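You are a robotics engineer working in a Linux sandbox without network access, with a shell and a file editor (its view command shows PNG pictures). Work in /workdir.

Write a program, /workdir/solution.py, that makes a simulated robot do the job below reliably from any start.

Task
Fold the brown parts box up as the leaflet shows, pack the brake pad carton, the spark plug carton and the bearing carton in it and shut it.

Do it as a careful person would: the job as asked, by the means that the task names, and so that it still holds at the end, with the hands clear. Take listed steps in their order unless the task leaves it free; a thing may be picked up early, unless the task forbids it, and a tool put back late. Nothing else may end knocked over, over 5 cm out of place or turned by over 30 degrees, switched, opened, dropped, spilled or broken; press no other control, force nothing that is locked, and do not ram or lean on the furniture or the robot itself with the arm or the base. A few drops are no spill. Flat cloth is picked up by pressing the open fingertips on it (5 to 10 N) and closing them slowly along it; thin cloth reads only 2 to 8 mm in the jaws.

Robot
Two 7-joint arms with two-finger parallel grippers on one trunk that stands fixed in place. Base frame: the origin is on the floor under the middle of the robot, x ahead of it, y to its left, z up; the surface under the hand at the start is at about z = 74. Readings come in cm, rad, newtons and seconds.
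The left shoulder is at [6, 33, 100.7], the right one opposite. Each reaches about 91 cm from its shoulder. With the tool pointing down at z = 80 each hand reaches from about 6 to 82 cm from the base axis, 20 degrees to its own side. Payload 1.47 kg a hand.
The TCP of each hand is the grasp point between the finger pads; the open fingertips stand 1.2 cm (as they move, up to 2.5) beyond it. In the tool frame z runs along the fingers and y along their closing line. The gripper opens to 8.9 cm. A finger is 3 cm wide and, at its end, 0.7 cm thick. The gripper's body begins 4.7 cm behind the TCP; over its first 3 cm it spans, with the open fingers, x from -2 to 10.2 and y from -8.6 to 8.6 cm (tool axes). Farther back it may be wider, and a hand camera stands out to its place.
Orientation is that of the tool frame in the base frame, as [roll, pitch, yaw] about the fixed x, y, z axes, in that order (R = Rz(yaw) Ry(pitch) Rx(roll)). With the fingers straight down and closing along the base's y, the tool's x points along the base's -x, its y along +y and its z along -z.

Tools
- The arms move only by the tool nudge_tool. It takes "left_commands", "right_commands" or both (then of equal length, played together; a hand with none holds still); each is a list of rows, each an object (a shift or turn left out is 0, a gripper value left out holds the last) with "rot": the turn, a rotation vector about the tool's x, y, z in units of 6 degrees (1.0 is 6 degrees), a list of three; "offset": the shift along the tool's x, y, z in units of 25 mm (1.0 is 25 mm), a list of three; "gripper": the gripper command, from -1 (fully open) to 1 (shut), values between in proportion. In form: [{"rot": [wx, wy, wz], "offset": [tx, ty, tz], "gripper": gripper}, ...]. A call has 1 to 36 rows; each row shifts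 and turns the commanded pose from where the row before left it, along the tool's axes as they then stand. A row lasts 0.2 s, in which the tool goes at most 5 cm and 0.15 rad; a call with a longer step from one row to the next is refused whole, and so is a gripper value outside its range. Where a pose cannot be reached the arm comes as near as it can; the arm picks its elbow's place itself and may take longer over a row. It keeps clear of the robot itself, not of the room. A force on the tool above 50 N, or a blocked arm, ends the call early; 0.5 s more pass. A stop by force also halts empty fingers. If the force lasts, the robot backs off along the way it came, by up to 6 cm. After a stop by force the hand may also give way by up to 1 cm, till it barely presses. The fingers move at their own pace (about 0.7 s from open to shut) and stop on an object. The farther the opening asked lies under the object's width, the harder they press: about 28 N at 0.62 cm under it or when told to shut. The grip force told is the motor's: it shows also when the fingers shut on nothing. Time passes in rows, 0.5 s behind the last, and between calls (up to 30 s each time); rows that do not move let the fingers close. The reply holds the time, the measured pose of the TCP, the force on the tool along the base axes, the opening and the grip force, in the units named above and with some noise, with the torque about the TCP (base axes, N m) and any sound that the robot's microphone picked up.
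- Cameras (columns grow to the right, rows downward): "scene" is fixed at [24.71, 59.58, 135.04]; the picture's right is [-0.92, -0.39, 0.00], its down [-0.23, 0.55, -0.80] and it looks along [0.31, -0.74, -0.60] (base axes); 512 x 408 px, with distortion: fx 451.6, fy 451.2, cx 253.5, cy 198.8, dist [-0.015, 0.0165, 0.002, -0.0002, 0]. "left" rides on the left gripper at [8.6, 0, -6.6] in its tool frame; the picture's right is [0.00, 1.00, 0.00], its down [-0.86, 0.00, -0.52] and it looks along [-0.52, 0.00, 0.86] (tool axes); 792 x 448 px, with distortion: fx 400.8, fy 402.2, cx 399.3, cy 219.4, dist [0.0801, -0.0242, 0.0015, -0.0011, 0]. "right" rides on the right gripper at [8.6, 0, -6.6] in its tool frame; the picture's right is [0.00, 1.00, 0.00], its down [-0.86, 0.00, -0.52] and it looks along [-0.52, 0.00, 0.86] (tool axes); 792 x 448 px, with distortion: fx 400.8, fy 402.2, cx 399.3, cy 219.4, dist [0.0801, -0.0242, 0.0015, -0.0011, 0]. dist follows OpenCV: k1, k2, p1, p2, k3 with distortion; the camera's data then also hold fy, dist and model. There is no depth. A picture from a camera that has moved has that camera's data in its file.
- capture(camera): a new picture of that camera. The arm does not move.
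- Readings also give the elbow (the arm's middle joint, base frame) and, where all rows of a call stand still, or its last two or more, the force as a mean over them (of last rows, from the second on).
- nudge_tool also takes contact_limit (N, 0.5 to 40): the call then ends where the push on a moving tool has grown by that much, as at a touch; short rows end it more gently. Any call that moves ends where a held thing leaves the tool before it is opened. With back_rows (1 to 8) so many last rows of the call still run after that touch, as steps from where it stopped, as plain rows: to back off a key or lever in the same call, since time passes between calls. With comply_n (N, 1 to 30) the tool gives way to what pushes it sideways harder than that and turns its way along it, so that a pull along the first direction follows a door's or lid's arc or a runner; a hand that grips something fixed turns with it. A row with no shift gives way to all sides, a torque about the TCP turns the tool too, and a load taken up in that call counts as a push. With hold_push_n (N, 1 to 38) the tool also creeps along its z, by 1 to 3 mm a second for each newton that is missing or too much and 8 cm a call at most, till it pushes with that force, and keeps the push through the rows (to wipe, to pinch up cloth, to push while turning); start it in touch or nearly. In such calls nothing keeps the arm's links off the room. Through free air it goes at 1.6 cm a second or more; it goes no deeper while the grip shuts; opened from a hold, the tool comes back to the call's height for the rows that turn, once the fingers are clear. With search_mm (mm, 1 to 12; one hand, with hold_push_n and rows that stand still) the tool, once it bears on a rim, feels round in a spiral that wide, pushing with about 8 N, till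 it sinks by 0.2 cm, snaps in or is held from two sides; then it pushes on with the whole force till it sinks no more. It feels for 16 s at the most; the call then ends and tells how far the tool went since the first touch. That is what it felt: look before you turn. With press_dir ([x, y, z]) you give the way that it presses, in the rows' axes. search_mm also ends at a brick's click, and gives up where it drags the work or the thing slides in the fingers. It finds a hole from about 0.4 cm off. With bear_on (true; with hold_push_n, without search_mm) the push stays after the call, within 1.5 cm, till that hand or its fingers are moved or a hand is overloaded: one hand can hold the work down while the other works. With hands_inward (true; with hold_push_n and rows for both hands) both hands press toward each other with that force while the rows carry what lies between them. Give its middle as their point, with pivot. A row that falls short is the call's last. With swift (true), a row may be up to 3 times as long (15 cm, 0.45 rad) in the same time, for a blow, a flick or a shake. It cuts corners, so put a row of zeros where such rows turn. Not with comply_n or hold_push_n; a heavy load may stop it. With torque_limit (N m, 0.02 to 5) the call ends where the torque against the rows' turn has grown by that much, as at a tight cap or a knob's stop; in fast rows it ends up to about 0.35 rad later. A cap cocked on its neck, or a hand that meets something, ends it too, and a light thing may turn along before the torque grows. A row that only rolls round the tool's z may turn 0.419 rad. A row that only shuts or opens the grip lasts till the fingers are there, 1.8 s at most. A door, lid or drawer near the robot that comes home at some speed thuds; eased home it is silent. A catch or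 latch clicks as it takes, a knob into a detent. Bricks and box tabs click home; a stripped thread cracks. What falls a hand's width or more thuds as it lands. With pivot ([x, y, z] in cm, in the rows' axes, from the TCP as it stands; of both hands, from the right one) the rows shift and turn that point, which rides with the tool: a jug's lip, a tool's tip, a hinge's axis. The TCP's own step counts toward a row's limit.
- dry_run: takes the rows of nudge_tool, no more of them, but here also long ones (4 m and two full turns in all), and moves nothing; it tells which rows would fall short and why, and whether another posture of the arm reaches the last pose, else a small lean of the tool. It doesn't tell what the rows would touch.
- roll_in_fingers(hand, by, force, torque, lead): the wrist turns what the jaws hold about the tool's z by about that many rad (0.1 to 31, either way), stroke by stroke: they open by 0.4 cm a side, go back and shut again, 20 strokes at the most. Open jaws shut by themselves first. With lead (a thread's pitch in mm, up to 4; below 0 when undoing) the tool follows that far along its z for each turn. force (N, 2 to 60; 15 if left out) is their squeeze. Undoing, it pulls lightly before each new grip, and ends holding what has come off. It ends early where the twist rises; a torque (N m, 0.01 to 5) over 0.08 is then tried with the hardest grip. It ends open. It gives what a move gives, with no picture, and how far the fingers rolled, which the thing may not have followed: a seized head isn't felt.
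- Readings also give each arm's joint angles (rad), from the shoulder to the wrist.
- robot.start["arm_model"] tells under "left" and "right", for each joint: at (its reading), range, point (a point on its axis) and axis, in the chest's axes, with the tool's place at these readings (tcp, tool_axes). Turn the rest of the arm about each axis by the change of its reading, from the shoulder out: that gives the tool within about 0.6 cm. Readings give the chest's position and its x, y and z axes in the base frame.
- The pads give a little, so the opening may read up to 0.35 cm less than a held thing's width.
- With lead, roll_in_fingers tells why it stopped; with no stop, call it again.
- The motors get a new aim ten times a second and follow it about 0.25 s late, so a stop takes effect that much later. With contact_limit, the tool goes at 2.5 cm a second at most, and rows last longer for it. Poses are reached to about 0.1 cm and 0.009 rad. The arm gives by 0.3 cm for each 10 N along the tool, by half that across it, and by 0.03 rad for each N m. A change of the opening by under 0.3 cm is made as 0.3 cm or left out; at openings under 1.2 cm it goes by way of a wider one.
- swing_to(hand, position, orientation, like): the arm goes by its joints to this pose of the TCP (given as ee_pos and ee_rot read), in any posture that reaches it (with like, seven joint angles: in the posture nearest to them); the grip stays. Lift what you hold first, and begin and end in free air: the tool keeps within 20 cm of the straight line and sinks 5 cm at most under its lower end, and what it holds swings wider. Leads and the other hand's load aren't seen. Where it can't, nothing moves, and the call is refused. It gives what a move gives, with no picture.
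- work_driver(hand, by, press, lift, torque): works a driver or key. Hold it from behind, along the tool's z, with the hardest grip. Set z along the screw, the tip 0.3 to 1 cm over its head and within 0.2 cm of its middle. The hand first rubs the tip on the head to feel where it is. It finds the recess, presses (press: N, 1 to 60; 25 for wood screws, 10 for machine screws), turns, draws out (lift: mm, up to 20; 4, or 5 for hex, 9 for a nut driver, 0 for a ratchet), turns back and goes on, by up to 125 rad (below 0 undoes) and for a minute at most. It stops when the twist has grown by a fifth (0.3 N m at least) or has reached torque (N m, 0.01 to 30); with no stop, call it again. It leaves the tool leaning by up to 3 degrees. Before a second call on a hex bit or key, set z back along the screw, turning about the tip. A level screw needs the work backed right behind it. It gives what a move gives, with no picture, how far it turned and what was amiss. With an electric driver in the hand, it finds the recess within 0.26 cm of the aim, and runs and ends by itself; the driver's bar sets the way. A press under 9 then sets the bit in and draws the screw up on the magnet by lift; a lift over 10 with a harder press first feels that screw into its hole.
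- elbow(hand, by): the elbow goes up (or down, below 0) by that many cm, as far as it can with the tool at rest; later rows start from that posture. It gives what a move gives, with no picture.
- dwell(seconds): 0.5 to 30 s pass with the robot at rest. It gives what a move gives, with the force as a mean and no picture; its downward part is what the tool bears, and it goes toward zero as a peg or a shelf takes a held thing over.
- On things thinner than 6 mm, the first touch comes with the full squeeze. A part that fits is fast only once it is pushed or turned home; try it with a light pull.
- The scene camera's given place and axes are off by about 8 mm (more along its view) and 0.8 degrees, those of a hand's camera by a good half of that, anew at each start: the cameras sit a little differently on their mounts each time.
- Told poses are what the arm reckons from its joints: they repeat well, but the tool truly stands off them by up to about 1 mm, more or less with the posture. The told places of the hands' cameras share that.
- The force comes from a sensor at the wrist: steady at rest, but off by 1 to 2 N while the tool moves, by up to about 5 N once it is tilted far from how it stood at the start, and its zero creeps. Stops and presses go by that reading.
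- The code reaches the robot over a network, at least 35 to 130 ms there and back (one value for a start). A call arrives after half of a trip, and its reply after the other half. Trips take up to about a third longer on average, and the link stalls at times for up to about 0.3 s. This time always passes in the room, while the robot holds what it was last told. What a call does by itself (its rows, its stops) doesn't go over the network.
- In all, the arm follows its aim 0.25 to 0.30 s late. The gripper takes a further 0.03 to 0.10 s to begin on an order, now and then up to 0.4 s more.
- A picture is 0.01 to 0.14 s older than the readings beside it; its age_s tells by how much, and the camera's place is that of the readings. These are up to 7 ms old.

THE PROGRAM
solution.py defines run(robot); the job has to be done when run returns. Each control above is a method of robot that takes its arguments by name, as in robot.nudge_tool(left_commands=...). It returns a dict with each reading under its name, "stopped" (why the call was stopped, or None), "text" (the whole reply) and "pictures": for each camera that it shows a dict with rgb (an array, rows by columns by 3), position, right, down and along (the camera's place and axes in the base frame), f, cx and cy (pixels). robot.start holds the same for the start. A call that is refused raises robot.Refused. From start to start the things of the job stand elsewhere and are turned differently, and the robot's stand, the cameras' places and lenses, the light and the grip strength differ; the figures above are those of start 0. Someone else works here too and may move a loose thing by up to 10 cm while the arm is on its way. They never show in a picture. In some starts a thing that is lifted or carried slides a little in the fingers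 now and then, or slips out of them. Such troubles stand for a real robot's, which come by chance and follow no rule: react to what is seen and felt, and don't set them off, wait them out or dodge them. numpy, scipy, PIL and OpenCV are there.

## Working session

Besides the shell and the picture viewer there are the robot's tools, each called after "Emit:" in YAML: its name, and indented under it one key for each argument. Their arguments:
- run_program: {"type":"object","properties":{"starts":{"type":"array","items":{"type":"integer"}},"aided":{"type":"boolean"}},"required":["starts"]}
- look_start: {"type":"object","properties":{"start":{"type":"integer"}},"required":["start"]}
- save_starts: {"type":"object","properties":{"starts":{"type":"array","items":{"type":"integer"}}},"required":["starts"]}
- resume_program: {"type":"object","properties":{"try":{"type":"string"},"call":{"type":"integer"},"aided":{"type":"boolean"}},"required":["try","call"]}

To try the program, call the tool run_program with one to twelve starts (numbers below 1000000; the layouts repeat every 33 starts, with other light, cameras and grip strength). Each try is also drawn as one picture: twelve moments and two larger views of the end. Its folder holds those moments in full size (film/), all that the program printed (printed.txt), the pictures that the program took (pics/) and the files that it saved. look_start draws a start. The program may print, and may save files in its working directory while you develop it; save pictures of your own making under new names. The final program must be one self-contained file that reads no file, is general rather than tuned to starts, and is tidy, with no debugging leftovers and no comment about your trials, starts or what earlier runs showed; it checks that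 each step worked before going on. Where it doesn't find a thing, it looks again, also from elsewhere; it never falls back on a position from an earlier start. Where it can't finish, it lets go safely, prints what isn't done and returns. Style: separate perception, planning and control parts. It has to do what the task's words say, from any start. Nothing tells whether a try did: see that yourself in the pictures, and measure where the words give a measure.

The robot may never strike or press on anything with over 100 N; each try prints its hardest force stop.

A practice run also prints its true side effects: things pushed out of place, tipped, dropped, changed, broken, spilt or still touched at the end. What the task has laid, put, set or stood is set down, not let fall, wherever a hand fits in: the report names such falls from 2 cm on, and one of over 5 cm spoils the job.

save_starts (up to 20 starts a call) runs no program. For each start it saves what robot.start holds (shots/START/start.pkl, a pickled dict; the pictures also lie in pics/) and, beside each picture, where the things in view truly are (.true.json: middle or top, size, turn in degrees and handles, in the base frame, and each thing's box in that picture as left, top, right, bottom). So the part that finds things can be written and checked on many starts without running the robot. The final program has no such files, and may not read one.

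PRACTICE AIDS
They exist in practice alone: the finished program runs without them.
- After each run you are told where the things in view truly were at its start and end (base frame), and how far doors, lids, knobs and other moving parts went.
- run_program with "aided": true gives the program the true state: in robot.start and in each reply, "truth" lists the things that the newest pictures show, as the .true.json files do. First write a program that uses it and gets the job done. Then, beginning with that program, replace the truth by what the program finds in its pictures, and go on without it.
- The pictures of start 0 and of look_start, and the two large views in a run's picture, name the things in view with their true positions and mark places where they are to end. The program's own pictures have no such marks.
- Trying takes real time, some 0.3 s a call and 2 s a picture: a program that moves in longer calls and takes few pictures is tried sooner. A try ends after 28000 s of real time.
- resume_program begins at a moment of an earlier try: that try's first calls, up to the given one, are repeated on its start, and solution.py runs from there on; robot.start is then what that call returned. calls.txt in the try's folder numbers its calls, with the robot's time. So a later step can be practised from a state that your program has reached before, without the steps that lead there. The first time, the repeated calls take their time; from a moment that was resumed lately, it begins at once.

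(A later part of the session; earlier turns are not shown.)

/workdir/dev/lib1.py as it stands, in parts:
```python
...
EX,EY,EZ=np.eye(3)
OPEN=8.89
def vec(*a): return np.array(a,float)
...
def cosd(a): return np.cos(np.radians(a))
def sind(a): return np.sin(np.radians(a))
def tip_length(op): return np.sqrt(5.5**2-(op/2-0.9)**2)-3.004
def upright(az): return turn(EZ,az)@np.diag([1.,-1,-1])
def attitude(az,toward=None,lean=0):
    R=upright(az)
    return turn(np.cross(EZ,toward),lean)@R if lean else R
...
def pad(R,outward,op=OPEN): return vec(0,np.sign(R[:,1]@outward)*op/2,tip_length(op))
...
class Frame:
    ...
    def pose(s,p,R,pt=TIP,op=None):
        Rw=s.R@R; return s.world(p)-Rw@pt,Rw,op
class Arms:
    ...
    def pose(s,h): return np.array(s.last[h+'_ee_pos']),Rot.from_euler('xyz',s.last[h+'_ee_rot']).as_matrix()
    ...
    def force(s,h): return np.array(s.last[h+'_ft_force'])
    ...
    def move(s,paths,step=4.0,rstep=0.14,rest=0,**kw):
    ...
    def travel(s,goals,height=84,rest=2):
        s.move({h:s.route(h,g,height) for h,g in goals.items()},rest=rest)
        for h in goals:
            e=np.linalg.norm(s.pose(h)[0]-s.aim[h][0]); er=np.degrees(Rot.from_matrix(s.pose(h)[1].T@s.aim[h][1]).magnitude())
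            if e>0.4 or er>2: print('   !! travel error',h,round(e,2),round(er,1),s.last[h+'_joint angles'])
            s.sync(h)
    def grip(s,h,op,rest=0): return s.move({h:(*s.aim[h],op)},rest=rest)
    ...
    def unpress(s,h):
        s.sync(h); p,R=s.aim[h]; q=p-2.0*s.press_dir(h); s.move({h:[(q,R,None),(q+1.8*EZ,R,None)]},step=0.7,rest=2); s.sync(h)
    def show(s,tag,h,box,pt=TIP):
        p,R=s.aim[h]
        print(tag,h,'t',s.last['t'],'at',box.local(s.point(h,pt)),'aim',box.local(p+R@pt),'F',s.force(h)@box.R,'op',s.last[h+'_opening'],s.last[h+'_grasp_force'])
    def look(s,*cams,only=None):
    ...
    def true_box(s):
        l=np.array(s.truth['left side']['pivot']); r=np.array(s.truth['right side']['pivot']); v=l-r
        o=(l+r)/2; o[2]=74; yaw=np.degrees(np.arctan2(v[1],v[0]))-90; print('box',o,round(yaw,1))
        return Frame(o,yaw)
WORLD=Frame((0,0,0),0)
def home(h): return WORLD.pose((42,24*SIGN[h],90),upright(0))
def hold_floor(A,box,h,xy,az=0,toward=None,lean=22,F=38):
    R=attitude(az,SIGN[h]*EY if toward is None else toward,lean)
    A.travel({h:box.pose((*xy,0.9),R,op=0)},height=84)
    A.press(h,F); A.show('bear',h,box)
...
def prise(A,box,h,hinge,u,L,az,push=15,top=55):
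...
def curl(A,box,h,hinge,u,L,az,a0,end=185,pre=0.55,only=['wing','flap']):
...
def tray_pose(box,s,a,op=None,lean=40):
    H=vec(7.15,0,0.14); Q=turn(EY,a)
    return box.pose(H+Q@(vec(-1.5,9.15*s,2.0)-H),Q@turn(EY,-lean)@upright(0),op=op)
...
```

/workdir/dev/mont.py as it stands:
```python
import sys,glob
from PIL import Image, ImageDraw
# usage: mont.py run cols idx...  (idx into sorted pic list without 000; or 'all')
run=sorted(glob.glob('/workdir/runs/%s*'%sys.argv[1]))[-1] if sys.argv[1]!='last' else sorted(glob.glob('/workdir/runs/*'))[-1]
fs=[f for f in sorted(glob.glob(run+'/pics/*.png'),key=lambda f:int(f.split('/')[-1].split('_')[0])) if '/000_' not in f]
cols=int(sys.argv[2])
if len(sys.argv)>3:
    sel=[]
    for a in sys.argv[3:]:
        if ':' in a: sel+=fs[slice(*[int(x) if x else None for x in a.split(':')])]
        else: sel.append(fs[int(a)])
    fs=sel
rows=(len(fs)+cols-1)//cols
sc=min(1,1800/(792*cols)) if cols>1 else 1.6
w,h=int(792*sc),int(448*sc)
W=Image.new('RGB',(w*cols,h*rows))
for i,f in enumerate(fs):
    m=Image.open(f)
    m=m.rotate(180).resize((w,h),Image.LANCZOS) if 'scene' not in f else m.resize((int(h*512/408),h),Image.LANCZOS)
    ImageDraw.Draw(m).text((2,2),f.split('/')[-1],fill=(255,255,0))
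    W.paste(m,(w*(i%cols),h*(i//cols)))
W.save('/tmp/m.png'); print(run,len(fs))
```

```bash
cd /workdir; cat >> dev/lib1.py <<'E'
def near_az(h,yaw,period=180,want=0):
    return (yaw-want+period/2)%period-period/2+want
def pack(A,box,h,c,yaw,width,height,X,Y,az_in,period=180):
    az=near_az(h,yaw,period,az_in+box.yaw); z=height-1.3
    w=min(width+2.5,OPEN)
    P=vec(0,0,tip_length(width))
    A.travel({h:WORLD.pose((c[0],c[1],74+z),upright(az),P,w)},height=86); f0=A.force(h)
    A.grip(h,max(width-0.7,0),rest=2)
    A.travel({h:box.pose((X,Y,5.5+z),upright(az_in),P)},height=82); print('load',A.force(h)-f0,A.last[h+'_opening'],A.last[h+'_grasp_force'])
    A.move({h:box.pose((X,Y,z+0.3),upright(az_in),P)},step=0.8,rest=2); A.show('set',h,box,P)
    A.grip(h,width+0.6,rest=2)
    A.move({h:box.pose((X,Y,8),upright(az_in),P)},step=1.5)
E
cat > dev/e.py <<'E'
def run(robot):
    A=Arms(robot); box=Frame((39.4,-0.25,74),0)
    hold_floor(A,box,'left',(18,3.0),lean=20)
    A.unpress('right')
    prise(A,box,'right',vec(19.3,-8.7,0),-EY,3.5,0,push=17); curl(A,box,'right',vec(19.3,-8.7,0),-EY,3.5,0,24,pre=0.9)
    prise(A,box,'right',vec(24.8,-3,0),EX,3.5,-90,push=10)
    curl(A,box,'right',vec(24.8,-3,0),EX,3.5,-90,24,end=122)
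    A.travel({'right':tray_pose(box,-1,35,3.5)},height=90); A.grip('right',0,rest=1); A.show('tray','right',box)
    A.unpress('left'); A.travel({'left':home('left')},height=92)
    A.move({'right':[tray_pose(box,-1,a) for a in np.arange(30,-1,-6)]},rest=2); A.grip('right',3.5)
    A.travel({'right':home('right')},height=88); A.look('left','right','scene')
    box=A.true_box()
    pack(A,box,'right',(39.2,-27.3),-164,5.2,2.6,0.2,-4.2,0)
    A.travel({'right':home('right')},height=88)
    pack(A,box,'left',(40.3,28.3),-103,2.4,2.4,0.2,0.9,0)
    pack(A,box,'left',(48.7,30.6),-104,4.8,2.0,0.2,5.3,90,90)
    A.look('left','right','scene')
E
cat dev/lib1.py dev/e.py > solution.py
```

```text
(no output)
```

Emit:
resume_program:
  try: "026_start12"
  call: 164
  aided: true

```text
start 12: the program ran to its end; ended at 430 s after 65 calls; force stops 0; side effects: none; picture: runs/027_start12/film.png
truly, at the start (base frame, cm): brown parts box middle [48.0, -3.3, 74.1], turned -92.0 degrees; brake pad carton middle [39.2, -27.3, 75.3], turned -164.0 degrees; brown parts box inside top [48.2, -3.3, 74.3], turned -92.0 degrees; spark plug carton middle [40.3, 28.3, 75.2], turned -103.0 degrees; bearing carton middle [48.7, 30.6, 75.0], turned -104.0 degrees; brown parts box right side middle [47.6, -14.6, 74.1], turned to 0.0 degrees (shut 90.0, open 0.0); brown parts box left side middle [48.5, 8.0, 74.1], turned to 0.0 degrees (shut 90.0, open 0.0); brown parts box left front ear middle [39.0, 8.4, 74.1], turned to -0.0 degrees (shut 90.0, open 0.0); brown parts box right front ear middle [38.0, -14.2, 74.1], turned to -0.0 degrees (shut 90.0, open 0.0); brown parts box front wall middle [38.7, -2.9, 74.1], turned to -0.0 degrees (shut 90.0, open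 0.0); brown parts box wall top middle [36.2, -2.8, 74.1], turned to -0.0 degrees (shut 90.0, open 0.0); brown parts box right back ear middle [56.8, -15.0, 74.1], turned to 0.0 degrees (shut 90.0, open 0.0); brown parts box left back ear middle [57.8, 7.6, 74.1], turned to 0.0 degrees (shut 90.0, open 0.0); brown parts box inner wall middle [33.8, -2.7, 74.1], turned to 0.0 degrees (shut 90.0, open 0.0); brown parts box back wall middle [57.3, -3.7, 74.1], turned to -0.0 degrees (shut 90.0, open 0.0); brown parts box right lid wing middle [66.0, -14.4, 74.1], turned to 0.0 degrees (shut 90.0, open 0.0)
truly, at the end (base frame, cm): brown parts box middle [39.6, -0.3, 74.1], turned -90.0 degrees; brake pad carton middle [39.9, -4.5, 75.6], turned 180.0 degrees; brown parts box inside top [39.8, -0.3, 74.3], turned -90.0 degrees; spark plug carton middle [39.9, 0.6, 75.5], turned 180.0 degrees; bearing carton middle [39.7, 5.2, 75.3], turned -90.0 degrees; brown parts box left side middle [39.7, 8.8, 76.3], turned to 89.9 degrees (shut 90.0, open 0.0); brown parts box left back ear middle [46.3, 6.4, 76.3], turned to 93.3 degrees (shut 90.0, open 0.0); brown parts box wall top middle [32.8, -0.3, 78.5], turned to 81.6 degrees (shut 90.0, open 0.0); brown parts box left front ear middle [32.8, 6.1, 76.3], turned to 89.5 degrees (shut 90.0, open 0.0); brown parts box inner wall middle [33.2, -0.3, 76.4], turned to 97.4 degrees (shut 90.0, open 0.0); brown parts box front wall middle [32.4, -0.3, 76.3], turned to 89.4 degrees (shut 90.0, open 0.0); brown parts box back wall middle [48.6, -0.3, 75.4], turned to 33.7 degrees (shut 90.0, open 0.0); brown parts box right back ear middle [46.3, -7.0, 76.3], turned to 92.8 degrees (shut 90.0, open 0.0); brown parts box left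 lid wing middle [55.3, 8.4, 81.7], turned to 88.6 degrees (shut 90.0, open 0.0); brown parts box right side middle [39.6, -9.5, 76.3], turned to 90.1 degrees (shut 90.0, open 0.0); brown parts box lid middle [55.9, -0.4, 80.2], turned to -0.3 degrees (shut 90.0, open 0.0)
truly, parts that move: brown parts box right side turns from 90 (shut) to 0 (open) degrees: 0 at the start, 0 to 90.3 on the way, 90.1 at the end; brown parts box left side turns from 90 (shut) to 0 (open) degrees: 0 at the start, 0 to 90.5 on the way, 89.9 at the end; brown parts box left front ear turns from 90 (shut) to 0 (open) degrees: -0 at the start, -0 to 90.8 on the way, 89.5 at the end; brown parts box right front ear turns from 90 (shut) to 0 (open) degrees: -0 at the start, -0 to 90.8 on the way, 89.5 at the end; brown parts box front wall turns from 90 (shut) to 0 (open) degrees: -0 at the start, -0 to 90.5 on the way, 89.4 at the end; brown parts box wall top turns from 90 (shut) to 0 (open) degrees: -0 at the start, -0 to 81.6 on the way, 81.6 at the end; brown parts box right back ear turns from 90 (shut) to 0 (open) degrees: 0 at the start, 0 to 172.1 on the way, 92.8 at the end; brown parts box left back ear turns from 90 (shut) to 0 (open) degrees: 0 at the start, 0 to 172.1 on the way, 93.3 at the end
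bear left t 307.3 at [17.77  3.11  0.3 ] aim [17.77  3.11  0.3 ] F [ 0.4 -1.5 40.9] op 0.0 22.0
edge right t 320.6 at [ 19.4  -12.14   0.01] aim [ 19.3  -10.69  -0.05] F [ -3.4 -17.    5.1] op 8.92 0.0
top right t 323.8 at [ 19.39 -10.58   2.9 ] aim [19.3  -9.44  2.7 ] F [ -3.2 -14.3   6.1] op 8.92 0.2
   look {Rlid wing: 56.5, Lside: 90.0, Rside: 90.0}
   look {Rlid wing: 24.2, Lside: 90.0, Rside: 90.0}
up right t 331.9 at [ 19.51 -10.11   2.27] aim [19.3  -8.7   2.74] F [ -2.3 -17.4  -1.7] op 8.8 0.0
   look {Rlid wing: 67.2, Llid wing: 88.7}
flat right t 335.7 at [19.97 -6.59  0.76] aim [19.3  -6.11 -0.09] F [-0.2 -9.6 12.2] op 5.12 1.5
   look {Rlid wing: 165.0, Llid wing: 88.7}
   look {Rlid wing: 89.5}
edge right t 349.0 at [28.18 -2.97  0.24] aim [27.73 -3.   -0.09] F [9.6 1.4 0.6] op 8.92 0.1
top right t 352.2 at [26.29 -2.97  2.69] aim [26.31 -3.    2.66] F [-0.3 -0.3  0.3] op 8.88 0.0
   look {lid flap: 13.1, Rlid wing: 89.5, Lside: 90.0, Rside: 89.9}
   look {lid flap: 12.4, Rlid wing: 89.5, Lside: 90.0, Rside: 89.9}
up right t 359.3 at [25.28 -3.01  3.52] aim [24.8  -3.    2.74] F [ 4.6 -0.1  6.9] op 8.92 0.0
   look {lid flap: 78.0, Rlid wing: 89.5}
flat right t 361.9 at [23.2  -2.97  2.57] aim [23.02 -3.    2.25] F [ 1.7 -0.6  3.1] op 5.84 1.2
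   look {lid flap: 114.6, Rlid wing: 89.5}
   look {Llid wing: 88.6, lid flap: 61.0, Rlid wing: 89.5}
tray right t 371.2 at [ 1.22 -9.11  6.69] aim [ 1.12 -9.27  6.67] F [0.6 2.1 0. ] op 0.32 24.6
   look {BOX: ([39.5, -0.2, 74.1], -90.0, 0), Rside: 90.1, Lside: 89.9, Rlid wing: 89.5, Llid wing: 88.6, Rback ear: 92.8, Lback ear: 93.3, wall top: 81.6, back wall: 33.8, inner wall: 97.4, front wall: 89.4, lid flap: 60.9}
box [39.5  -0.15 74.  ] 0.0
load [ 0.1 -0.3 -2. ] 5.2 21.9
set right t 393.5 at [ 0.25 -4.16  1.69] aim [ 0.2 -4.2  1.6] F [-0.6 -0.1 -1.8] op 5.2 22.0
load [-0.3 -0.1 -0.8] 2.4 16.5
set left t 411.3 at [0.32 0.7  2.07] aim [0.2 0.9 1.4] F [-2.1  3.7 11.2] op 2.4 16.6
load [ 0.1  0.3 -1.2] 4.8 19.4
set left t 426.2 at [0.22 5.33 1.  ] aim [0.2 5.3 1. ] F [-0.5  0.2  0.2] op 4.8 19.3
   look {BOX: ([39.6, -0.3, 74.1], -90.0, 0), Lside: 89.9, Lback ear: 93.3, wall top: 81.6, Lfront ear: 89.5, inner wall: 97.4, front wall: 89.4, back wall: 33.7, Rback ear: 92.8, Llid wing: 88.6, Rside: 90.1}
```

```bash
cd /workdir; python3 dev/mont.py last 2 -6:; tail -3 runs/027_start12/calls.txt
```

```text
/workdir/runs/027_start12 6
227 429.5 s capture
228 429.6 s capture
229 429.8 s capture
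```

View /tmp/m.png

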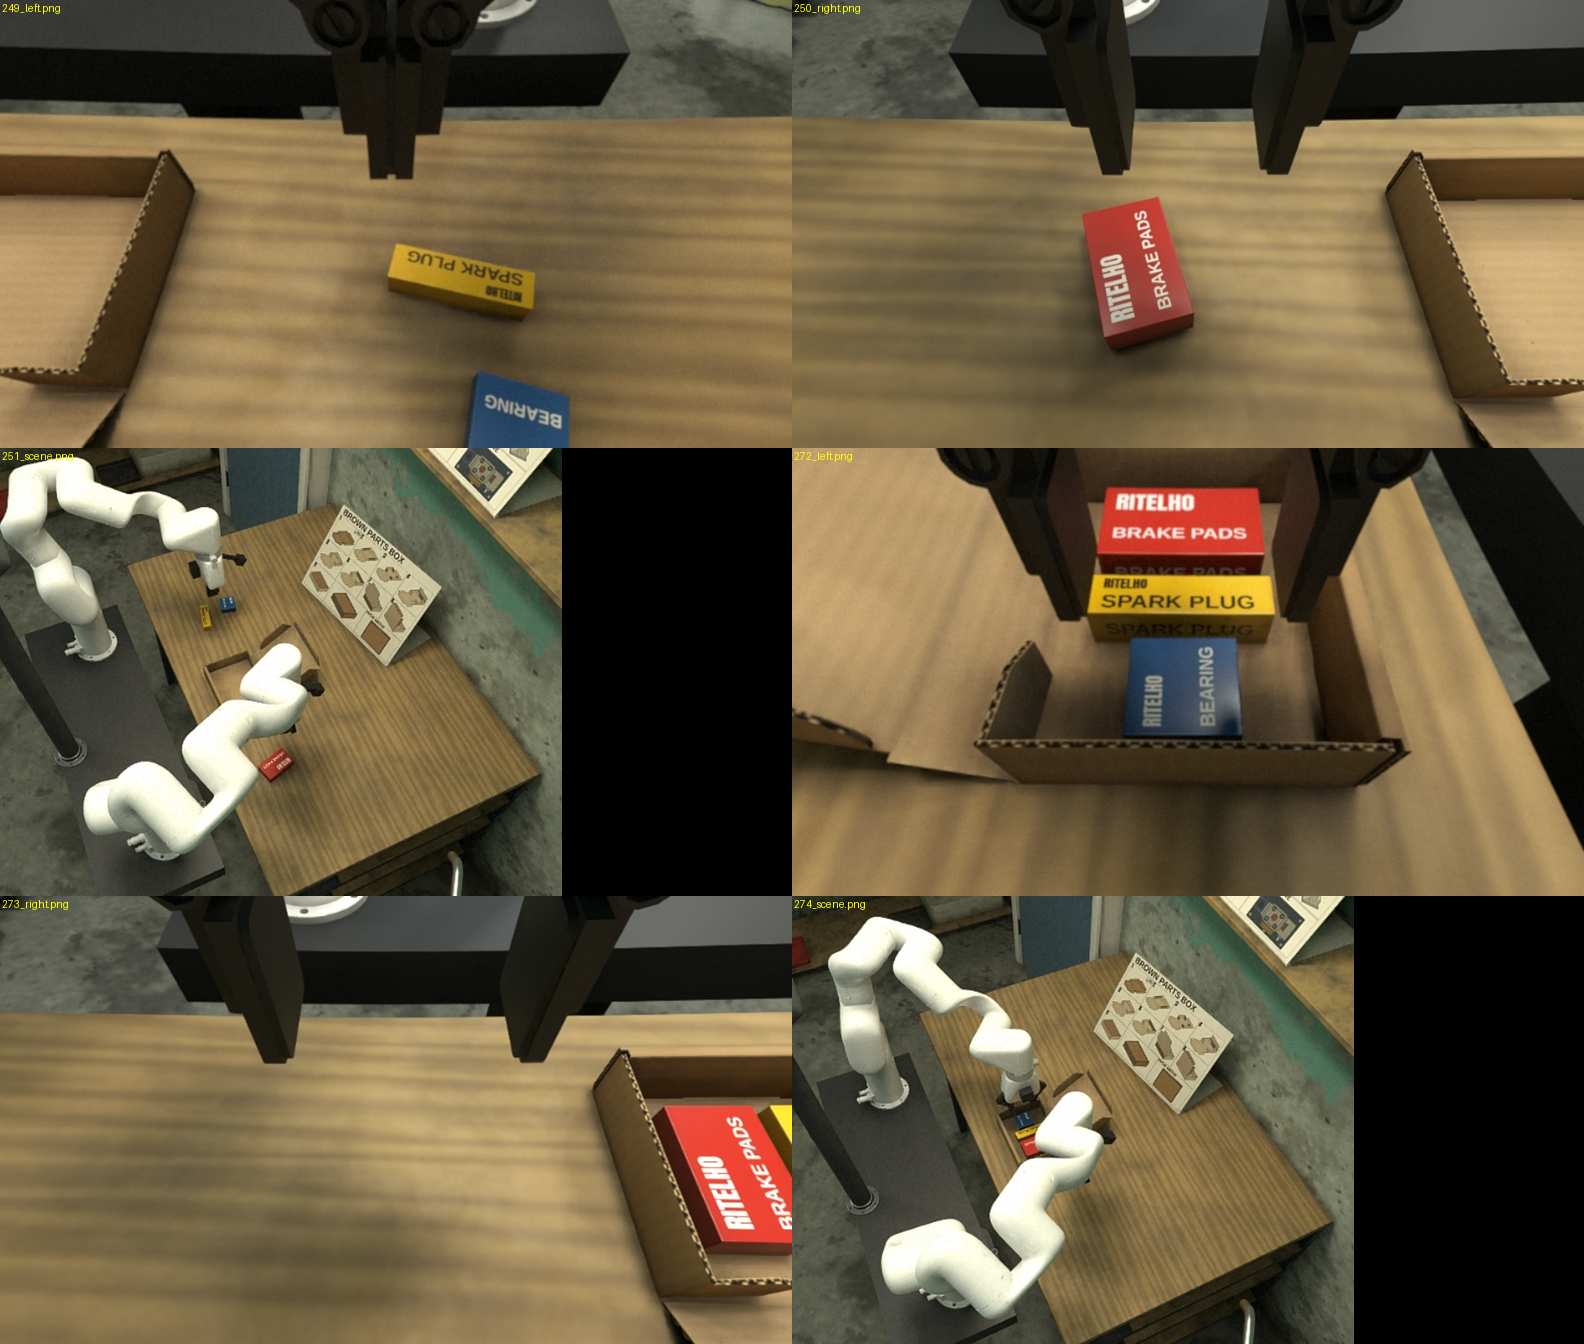

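```bash
cd /workdir; cat > dev/e.py <<'E'
CL=['lid','back wall','back ear']
def run(robot):
    A=Arms(robot); box=Frame((39.6,-0.3,74),0)
    A.travel({'left':WORLD.pose((30,26,92),attitude(60,EY,25))},height=90)
    h='right'; R=upright(-90); P=pad(R,EX)
    at=lambda x,z: box.pose((x,-2,z),R,P,OPEN)
    def hinge(B): return vec(7.15+4.35*cosd(B),0.14+4.35*sind(B))
    def corner(a):
        B=np.interp(a,[34,75,120],[34,48,55]); return hinge(B)+13.3*vec(cosd(a),sind(a))
    A.travel({h:at(23.5,8.4)},height=92); f0=A.force(h)
    for a0,a1 in ((34,60),(60,90),(90,110)):
        A.move({h:[at(*(corner(a)+vec(0.1,-1.6))) for a in np.linspace(a0,a1,8)]},step=1,rest=2); A.show('lid',h,box,P); A.look(h,only=CL)
    def face(a):
        B=np.interp(a,[120,150,170],[55,65,80]); return hinge(B)+11.6*vec(cosd(a),sind(a))+0.14*vec(sind(a),-cosd(a))
    for a0 in range(110,170,10):
        A.move({h:[at(*face(a)) for a in np.linspace(a0,a0+10,4)]},step=1,rest=2,contact_limit=12); A.show('lid %d'%(a0+10),h,box,P); A.look(h,'left',only=CL)
    A.look('left')
E
cat dev/lib1.py dev/e.py > solution.py
```

```text
(no output)
```

Emit:
resume_program:
  try: "027_start12"
  call: 229
  aided: true

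```text
start 12: the program ran to its end; ended at 462 s after 27 calls; force stops 0; side effects: kitbox lid is still touched; picture: runs/028_start12/film.png
truly, at the start (base frame, cm): brown parts box middle [48.0, -3.3, 74.1], turned -92.0 degrees; brake pad carton middle [39.2, -27.3, 75.3], turned -164.0 degrees; brown parts box inside top [48.2, -3.3, 74.3], turned -92.0 degrees; spark plug carton middle [40.3, 28.3, 75.2], turned -103.0 degrees; bearing carton middle [48.7, 30.6, 75.0], turned -104.0 degrees; brown parts box right side middle [47.6, -14.6, 74.1], turned to 0.0 degrees (shut 90.0, open 0.0); brown parts box left side middle [48.5, 8.0, 74.1], turned to 0.0 degrees (shut 90.0, open 0.0); brown parts box left front ear middle [39.0, 8.4, 74.1], turned to -0.0 degrees (shut 90.0, open 0.0); brown parts box right front ear middle [38.0, -14.2, 74.1], turned to -0.0 degrees (shut 90.0, open 0.0); brown parts box front wall middle [38.7, -2.9, 74.1], turned to -0.0 degrees (shut 90.0, open 0.0); brown parts box wall top middle [36.2, -2.8, 74.1], turned to -0.0 degrees (shut 90.0, open 0.0); brown parts box right back ear middle [56.8, -15.0, 74.1], turned to 0.0 degrees (shut 90.0, open 0.0); brown parts box left back ear middle [57.8, 7.6, 74.1], turned to 0.0 degrees (shut 90.0, open 0.0); brown parts box inner wall middle [33.8, -2.7, 74.1], turned to 0.0 degrees (shut 90.0, open 0.0); brown parts box back wall middle [57.3, -3.7, 74.1], turned to -0.0 degrees (shut 90.0, open 0.0); brown parts box right lid wing middle [66.0, -14.4, 74.1], turned to 0.0 degrees (shut 90.0, open 0.0)
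truly, at the end (base frame, cm): brown parts box middle [39.5, -0.3, 74.1], turned -90.0 degrees; brown parts box lid flap middle [32.4, -0.3, 79.6], turned to 60.8 degrees (shut 90.0, open 0.0); brown parts box wall top middle [32.6, -0.3, 78.5], turned to 81.6 degrees (shut 90.0, open 0.0); brown parts box front wall middle [32.3, -0.3, 76.3], turned to 89.4 degrees (shut 90.0, open 0.0); brown parts box inner wall middle [33.0, -0.3, 76.4], turned to 97.3 degrees (shut 90.0, open 0.0); brown parts box right front ear middle [32.6, -6.7, 76.3], turned to 89.5 degrees (shut 90.0, open 0.0); brown parts box lid middle [40.0, -0.3, 79.7], turned to 78.8 degrees (shut 90.0, open 0.0); brown parts box right lid wing middle [39.4, -9.0, 78.1], turned to 89.5 degrees (shut 90.0, open 0.0); brown parts box right side middle [39.4, -9.5, 76.3], turned to 90.1 degrees (shut 90.0, open 0.0); brown parts box left lid wing middle [39.5, 8.4, 78.1], turned to 88.6 degrees (shut 90.0, open 0.0); brown parts box left side middle [39.5, 8.8, 76.3], turned to 89.9 degrees (shut 90.0, open 0.0); brown parts box back wall middle [46.6, -0.4, 76.3], turned to 90.7 degrees (shut 90.0, open 0.0); brown parts box left back ear middle [46.2, 6.3, 76.3], turned to 93.2 degrees (shut 90.0, open 0.0)
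truly, parts that move: brown parts box right side turns from 90 (shut) to 0 (open) degrees: 0 at the start, 0 to 90.1 on the way, 90.1 at the end; brown parts box left side turns from 90 (shut) to 0 (open) degrees: 0 at the start, 0 to 90.1 on the way, 89.9 at the end; brown parts box left front ear turns from 90 (shut) to 0 (open) degrees: -0 at the start, -0 to -0 on the way, -0 at the end; brown parts box right front ear turns from 90 (shut) to 0 (open) degrees: -0 at the start, -0 to 89.5 on the way, 89.5 at the end; brown parts box front wall turns from 90 (shut) to 0 (open) degrees: -0 at the start, -0 to 89.4 on the way, 89.4 at the end; brown parts box wall top turns from 90 (shut) to 0 (open) degrees: -0 at the start, -0 to 81.6 on the way, 81.6 at the end; brown parts box right back ear turns from 90 (shut) to 0 (open) degrees: 0 at the start, 0 to 92.9 on the way, 92.8 at the end; brown parts box left back ear turns from 90 (shut) to 0 (open) degrees: 0 at the start, 0 to 93.3 on the way, 93.2 at the end
lid right t 439.8 at [17.07 -2.05 12.94] aim [17.09 -2.   13.02] F [ 0.  -0.3  0. ] op 8.84 0.3
   look {lid flap: 60.9, lid: 2.2, Rlid wing: 89.5, Llid wing: 88.6, back wall: 54.5, Rback ear: 92.8, Lback ear: 93.3}
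lid right t 444.0 at [10.04 -2.01 15.15] aim [10.03 -2.   15.19] F [ 0.1 -0.3  0.2] op 8.88 0.7
   look {lid flap: 60.9, lid: 5.6, Rlid wing: 89.5, Llid wing: 88.6, back wall: 76.8, Rback ear: 92.8, Lback ear: 93.3}
lid right t 446.8 at [ 5.28 -2.   14.46] aim [ 5.29 -2.   14.53] F [0.7 0.  0.9] op 8.88 0.9
   look {lid flap: 60.9, lid: 10.3, Rlid wing: 89.5, Llid wing: 88.6, back wall: 90.7, Rback ear: 92.8}
lid 120 right t 449.1 at [ 3.97 -1.98 13.74] aim [ 3.97 -2.   13.82] F [ 1.2 -1.1  0.9] op 8.88 1.0
   look {lid flap: 60.9, lid: 18.2, Rlid wing: 89.5, Llid wing: 88.6, back wall: 90.7, Rback ear: 92.8}
lid 130 right t 451.5 at [ 2.08 -1.99 12.82] aim [ 2.08 -2.   12.82] F [ 0.6 -0.2  1.2] op 8.88 1.2
   look {lid flap: 60.9, lid: 30.4, Rlid wing: 89.5, Llid wing: 88.6, back wall: 90.7, Rback ear: 92.8}
lid 140 right t 453.9 at [ 0.45 -1.95 11.49] aim [ 0.42 -2.   11.53] F [0.1 0.2 1.5] op 8.88 0.8
   look {lid flap: 60.9, lid: 42.4, Rlid wing: 89.5, Llid wing: 88.6, back wall: 90.7, Rback ear: 92.8}
lid 150 right t 456.3 at [-0.97 -1.94  9.97] aim [-0.99 -2.   10.  ] F [ 0.  -0.4  1.5] op 8.88 1.1
   look {lid flap: 60.9, lid: 55.1, Rlid wing: 89.5, Llid wing: 88.6, back wall: 90.7}
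lid 160 right t 458.8 at [-2.44 -1.97  8.35] aim [-2.39 -2.    8.39] F [ 0.5 -0.5  0.9] op 8.88 1.2
   look {lid flap: 60.8, lid: 67.4, Rlid wing: 89.5, Llid wing: 88.6, back wall: 90.7}
lid 170 right t 461.2 at [-3.56 -2.02  6.57] aim [-3.49 -2.    6.58] F [-0.4 -0.1  1.3] op 8.88 0.0
   look {lid flap: 60.8, lid: 78.8, Rlid wing: 89.5, Llid wing: 88.6, back wall: 90.7}
   look {BOX: ([39.5, -0.3, 74.1], -90.0, 0), lid flap: 60.8, wall top: 81.6, front wall: 89.4, inner wall: 97.3, Rfront ear: 89.5, lid: 78.8, Rlid wing: 89.5, Rside: 90.1, Llid wing: 88.6, Lside: 89.9, back wall: 90.7}
```

```bash
cd /workdir; python3 dev/mont.py last 2 -7:-1; tail -24 runs/028_start12/calls.txt
```

```text
/workdir/runs/028_start12 6
233 439.9 s capture
234 444.0 s nudge_tool
235 444.1 s capture
236 446.8 s nudge_tool
237 447.0 s capture
238 449.1 s nudge_tool
239 449.2 s capture
240 449.3 s capture
241 451.5 s nudge_tool
242 451.6 s capture
243 451.8 s capture
244 453.9 s nudge_tool
245 454.1 s capture
246 454.2 s capture
247 456.3 s nudge_tool
248 456.5 s capture
249 456.6 s capture
250 458.8 s nudge_tool
251 458.9 s capture
252 459.1 s capture
253 461.2 s nudge_tool
254 461.3 s capture
255 461.5 s capture
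256 461.6 s capture
```

View /tmp/m.png

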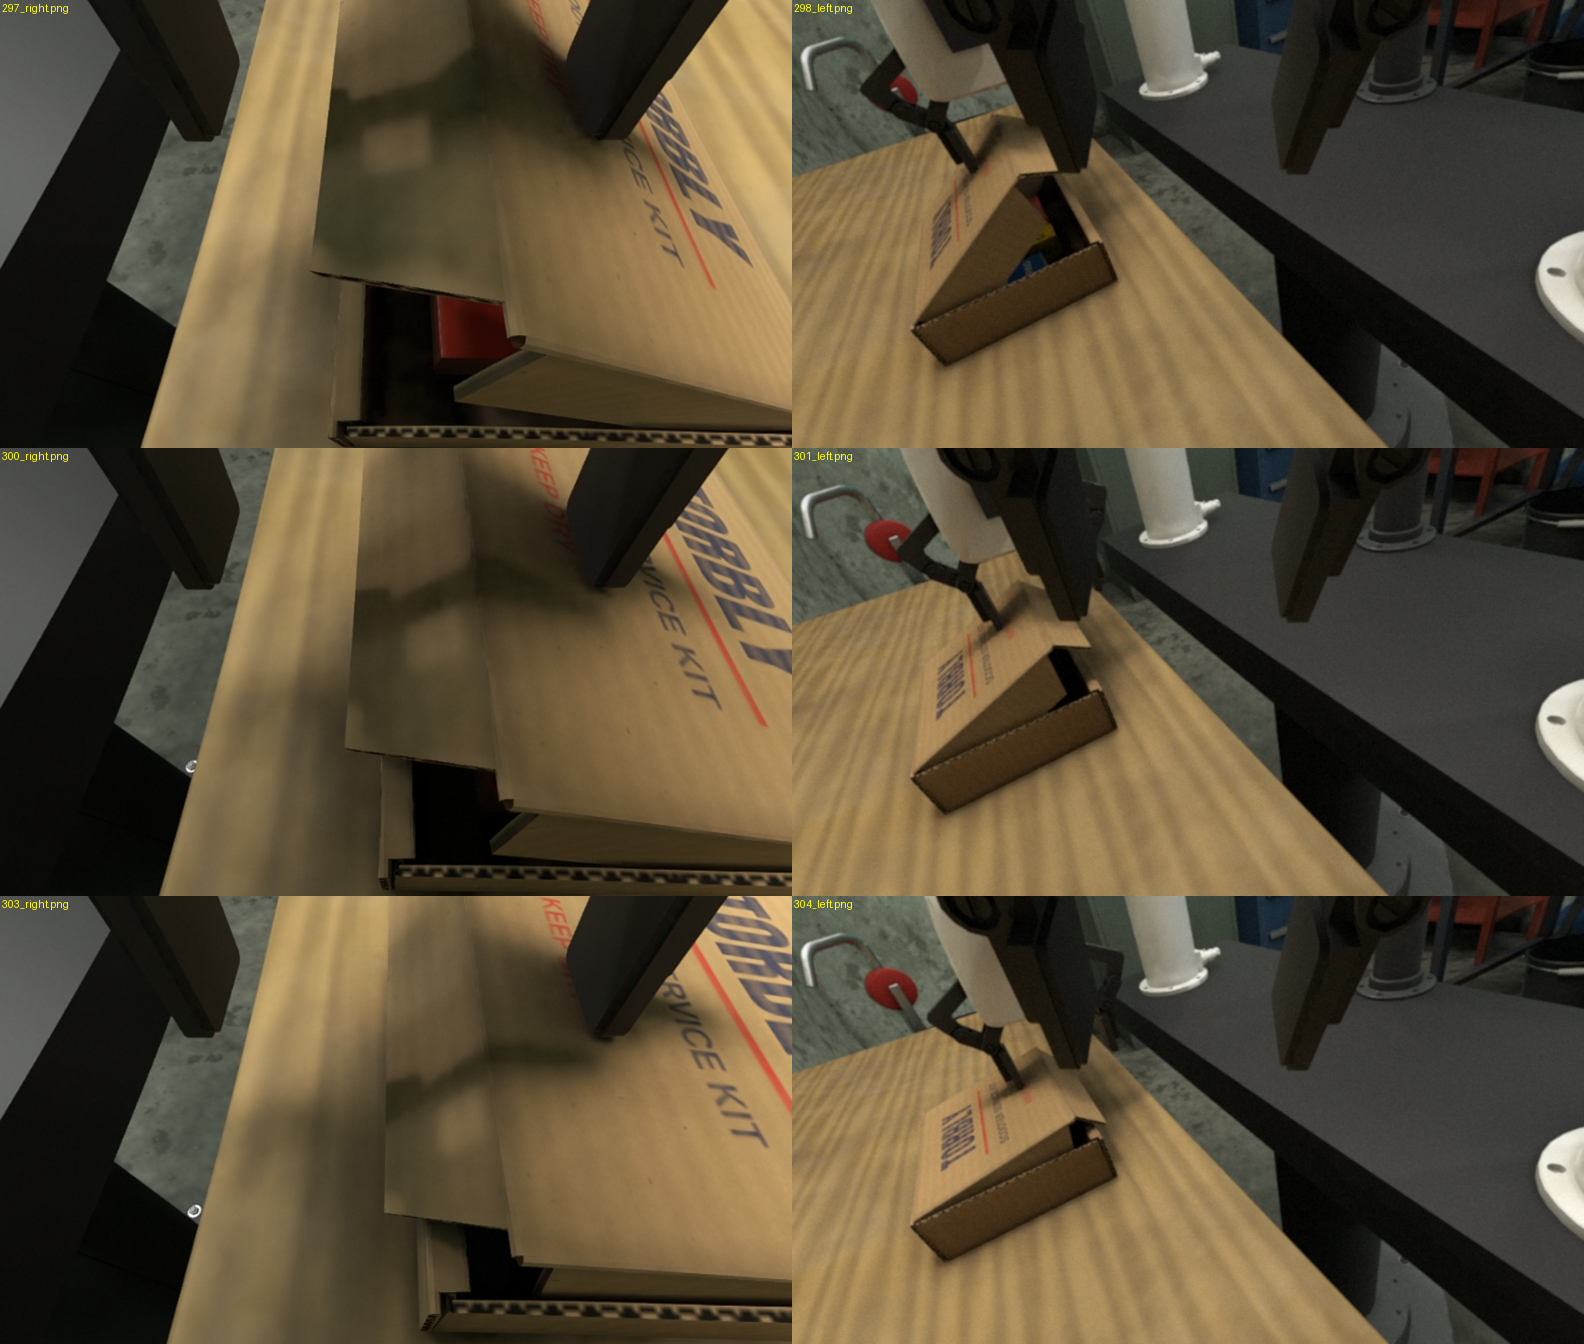

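```bash
cd /workdir; cat > dev/e.py <<'E'
CL=['lid','back wall','back ear']
def run(robot):
    A=Arms(robot); box=Frame((39.5,-0.3,74),0)
    h='right'; az=-90; Y=-2
    H=vec(7.1,4.49)
    def on_lid(a,r=10.3): return H+r*vec(-cosd(a),sind(a))+0.14*vec(sind(a),cosd(a))
    def on_flap(a,th,r=2.8): return H+13.3*vec(-cosd(a),sind(a))+r*vec(-cosd(th),-sind(th))+0.14*vec(-sind(th),cosd(th))
    def tips(f,r):
        d=r-f; w=min(np.hypot(*d),OPEN); R=attitude(az,-EX,np.degrees(np.arctan2(d[1],d[0])))
        return box.pose((r[0],Y,r[1]),R,pad(R,EX,w),w)
    def go(tag,way,**kw):
        A.move({h:way},step=0.4,rstep=0.06,rest=3,**kw); A.show(tag,h,box,pad(upright(az),EX,A.last[h+'_opening'])); A.look(h,'left')
    go('near',[tips(on_lid(19)-vec(8.5,0),on_lid(19)),tips(on_flap(19,30),on_lid(19))])
    go('bent',[tips(on_flap(19,t),on_lid(19)) for t in np.linspace(36,95,10)])
    go('in',[tips(on_flap(a,95),on_lid(a)) for a in (17.5,16,14.5)])
    f=on_flap(14.5,95)
    go('down',[tips(vec(np.interp(a,[8,14.5],[-6.2,f[0]]),f[1]),on_lid(a)) for a in (13,11.5,10,8)])
    go('shut',[tips(vec(-7.5,5.3),on_lid(8))]+[tips(vec(-7.5,5.3),on_lid(a)) for a in (6,4,2,0,-1.2)])
    p,R=A.aim[h]; A.move({h:(p+vec(0,0,5),R,None)},step=0.4,rest=10); A.look(h,'left')
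    robot.dwell(seconds=10); A.look(h,'left')
E
cat dev/lib1.py dev/e.py > solution.py
```

```text
(no output)
```

Emit:
resume_program:
  try: "028_start12"
  call: 252
  aided: true

```text
start 12: the program ran to its end; ended at 490 s after 21 calls; force stops 0; side effects: kitbox lid is still touched; picture: runs/029_start12/film.png
truly, at the start (base frame, cm): brown parts box middle [48.0, -3.3, 74.1], turned -92.0 degrees; brake pad carton middle [39.2, -27.3, 75.3], turned -164.0 degrees; brown parts box inside top [48.2, -3.3, 74.3], turned -92.0 degrees; spark plug carton middle [40.3, 28.3, 75.2], turned -103.0 degrees; bearing carton middle [48.7, 30.6, 75.0], turned -104.0 degrees; brown parts box right side middle [47.6, -14.6, 74.1], turned to 0.0 degrees (shut 90.0, open 0.0); brown parts box left side middle [48.5, 8.0, 74.1], turned to 0.0 degrees (shut 90.0, open 0.0); brown parts box left front ear middle [39.0, 8.4, 74.1], turned to -0.0 degrees (shut 90.0, open 0.0); brown parts box right front ear middle [38.0, -14.2, 74.1], turned to -0.0 degrees (shut 90.0, open 0.0); brown parts box front wall middle [38.7, -2.9, 74.1], turned to -0.0 degrees (shut 90.0, open 0.0); brown parts box wall top middle [36.2, -2.8, 74.1], turned to -0.0 degrees (shut 90.0, open 0.0); brown parts box right back ear middle [56.8, -15.0, 74.1], turned to 0.0 degrees (shut 90.0, open 0.0); brown parts box left back ear middle [57.8, 7.6, 74.1], turned to 0.0 degrees (shut 90.0, open 0.0); brown parts box inner wall middle [33.8, -2.7, 74.1], turned to 0.0 degrees (shut 90.0, open 0.0); brown parts box back wall middle [57.3, -3.7, 74.1], turned to -0.0 degrees (shut 90.0, open 0.0); brown parts box right lid wing middle [66.0, -14.4, 74.1], turned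 to 0.0 degrees (shut 90.0, open 0.0)
truly, at the end (base frame, cm): brown parts box middle [39.0, 0.0, 74.1], turned -89.0 degrees; brown parts box lid flap middle [32.2, -0.1, 79.4], turned to 60.2 degrees (shut 90.0, open 0.0); brown parts box wall top middle [32.1, -0.1, 78.4], turned to 95.0 degrees (shut 90.0, open 0.0); brown parts box lid middle [39.8, 0.0, 79.6], turned to 83.8 degrees (shut 90.0, open 0.0); brown parts box inner wall middle [32.5, -0.1, 76.3], turned to 84.0 degrees (shut 90.0, open 0.0); brown parts box front wall middle [31.8, -0.1, 76.3], turned to 89.3 degrees (shut 90.0, open 0.0); brown parts box right front ear middle [32.2, -6.6, 76.3], turned to 89.5 degrees (shut 90.0, open 0.0); brown parts box right lid wing middle [39.4, -8.8, 78.0], turned to 88.6 degrees (shut 90.0, open 0.0); brown parts box right side middle [39.1, -9.2, 76.3], turned to 90.0 degrees (shut 90.0, open 0.0); brown parts box left lid wing middle [39.2, 8.7, 78.0], turned to 87.7 degrees (shut 90.0, open 0.0); brown parts box back wall middle [46.3, 0.1, 76.3], turned to 86.3 degrees (shut 90.0, open 0.0); brown parts box left side middle [38.8, 9.1, 76.3], turned to 89.8 degrees (shut 90.0, open 0.0)
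truly, parts that move: brown parts box right side turns from 90 (shut) to 0 (open) degrees: 0 at the start, 0 to 90.1 on the way, 90 at the end; brown parts box left side turns from 90 (shut) to 0 (open) degrees: 0 at the start, 0 to 89.9 on the way, 89.8 at the end; brown parts box left front ear turns from 90 (shut) to 0 (open) degrees: -0 at the start, -0 to 89.5 on the way, 89.5 at the end; brown parts box right front ear turns from 90 (shut) to 0 (open) degrees: -0 at the start, -0 to 89.6 on the way, 89.5 at the end; brown parts box front wall turns from 90 (shut) to 0 (open) degrees: -0 at the start, -0 to 89.4 on the way, 89.3 at the end; brown parts box wall top turns from 90 (shut) to 0 (open) degrees: -0 at the start, -0 to 95 on the way, 95 at the end; brown parts box right back ear turns from 90 (shut) to 0 (open) degrees: 0 at the start, 0 to 92.9 on the way, 90.7 at the end; brown parts box left back ear turns from 90 (shut) to 0 (open) degrees: 0 at the start, 0 to 93.3 on the way, 93.2 at the end
near right t 461.4 at [-2.62 -1.96  7.99] aim [-2.61 -2.    7.97] F [-0.5  0.   0.8] op 5.36 0.6
   look {BOX: ([39.4, -0.3, 74.1], -91.0, 0), lid flap: 60.8, wall top: 81.6, lid: 69.7, inner wall: 97.3, front wall: 89.4, Rfront ear: 89.5, Rlid wing: 89.5, Rside: 90.1, Llid wing: 88.6, Lside: 89.9, back wall: 90.7}
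bent right t 467.2 at [-2.66 -2.03  7.99] aim [-2.59 -2.    7.98] F [-2.4  0.2 -0.6] op 3.4 0.4
   look {BOX: ([40.2, -0.4, 74.1], -90.0, 0), lid flap: 87.0, wall top: 81.6, inner wall: 97.3, front wall: 89.4, lid: 77.6, Rfront ear: 89.5, Rlid wing: 89.3, Rside: 90.1, Llid wing: 88.4, Lside: 89.9, back wall: 85.1}
in right t 469.4 at [-2.76 -1.97  7.54] aim [-2.84 -2.    7.2 ] F [-0.5 -1.3  7.5] op 3.56 3.9
   look {BOX: ([40.3, -0.3, 74.1], -90.0, 0), lid flap: 85.5, wall top: 81.6, inner wall: 97.3, front wall: 89.4, Rfront ear: 89.5, lid: 79.3, Rlid wing: 89.1, Rside: 90.1, Llid wing: 88.2, Lside: 89.9, back wall: 85.4}
down right t 472.6 at [-2.03 -1.88  7.35] aim [-2.89 -2.    6.16] F [ 2.6 -9.2 28.7] op 3.72 9.3
   look {BOX: ([40.3, -0.3, 74.1], -90.0, 0), lid flap: 85.3, wall top: 94.9, inner wall: 84.2, front wall: 89.2, lid: 80.0, Rfront ear: 89.5, Rlid wing: 88.7, Rside: 90.1, Llid wing: 87.8, Lside: 89.9, back wall: 85.3}
shut right t 477.2 at [-2.8  -1.65  5.  ] aim [-2.97 -2.    4.43] F [-2.1  1.  13.4] op 4.84 8.5
   look {BOX: ([39.0, 0.1, 74.1], -89.0, 0), lid flap: 82.9, wall top: 95.0, lid: 76.1, inner wall: 84.0, front wall: 89.4, Rfront ear: 89.6, Rlid wing: 88.6, Rside: 90.1, Llid wing: 87.7, back wall: 89.1, Lside: 89.9}
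   >> 479.1 ['stopped in row 6 (right hand): the held thing left the tool; the commanded pose is now the measured one']
   look {BOX: ([39.0, 0.0, 74.1], -89.0, 0), lid flap: 61.3, wall top: 95.0, lid: 82.1, inner wall: 84.0, front wall: 89.3, Rfront ear: 89.5, Rlid wing: 88.6, Rside: 90.1, Llid wing: 87.7, back wall: 86.8, Lside: 89.9}
   look {BOX: ([39.0, 0.0, 74.1], -89.0, 0), lid flap: 60.2, wall top: 95.0, lid: 83.8, inner wall: 84.0, front wall: 89.3, Rfront ear: 89.5, Rlid wing: 88.6, Rside: 90.0, Llid wing: 87.7, back wall: 86.3, Lside: 89.8}
```

```bash
cd /workdir; python3 dev/mont.py last 2 0:8
```

```text
/workdir/runs/029_start12 8
```

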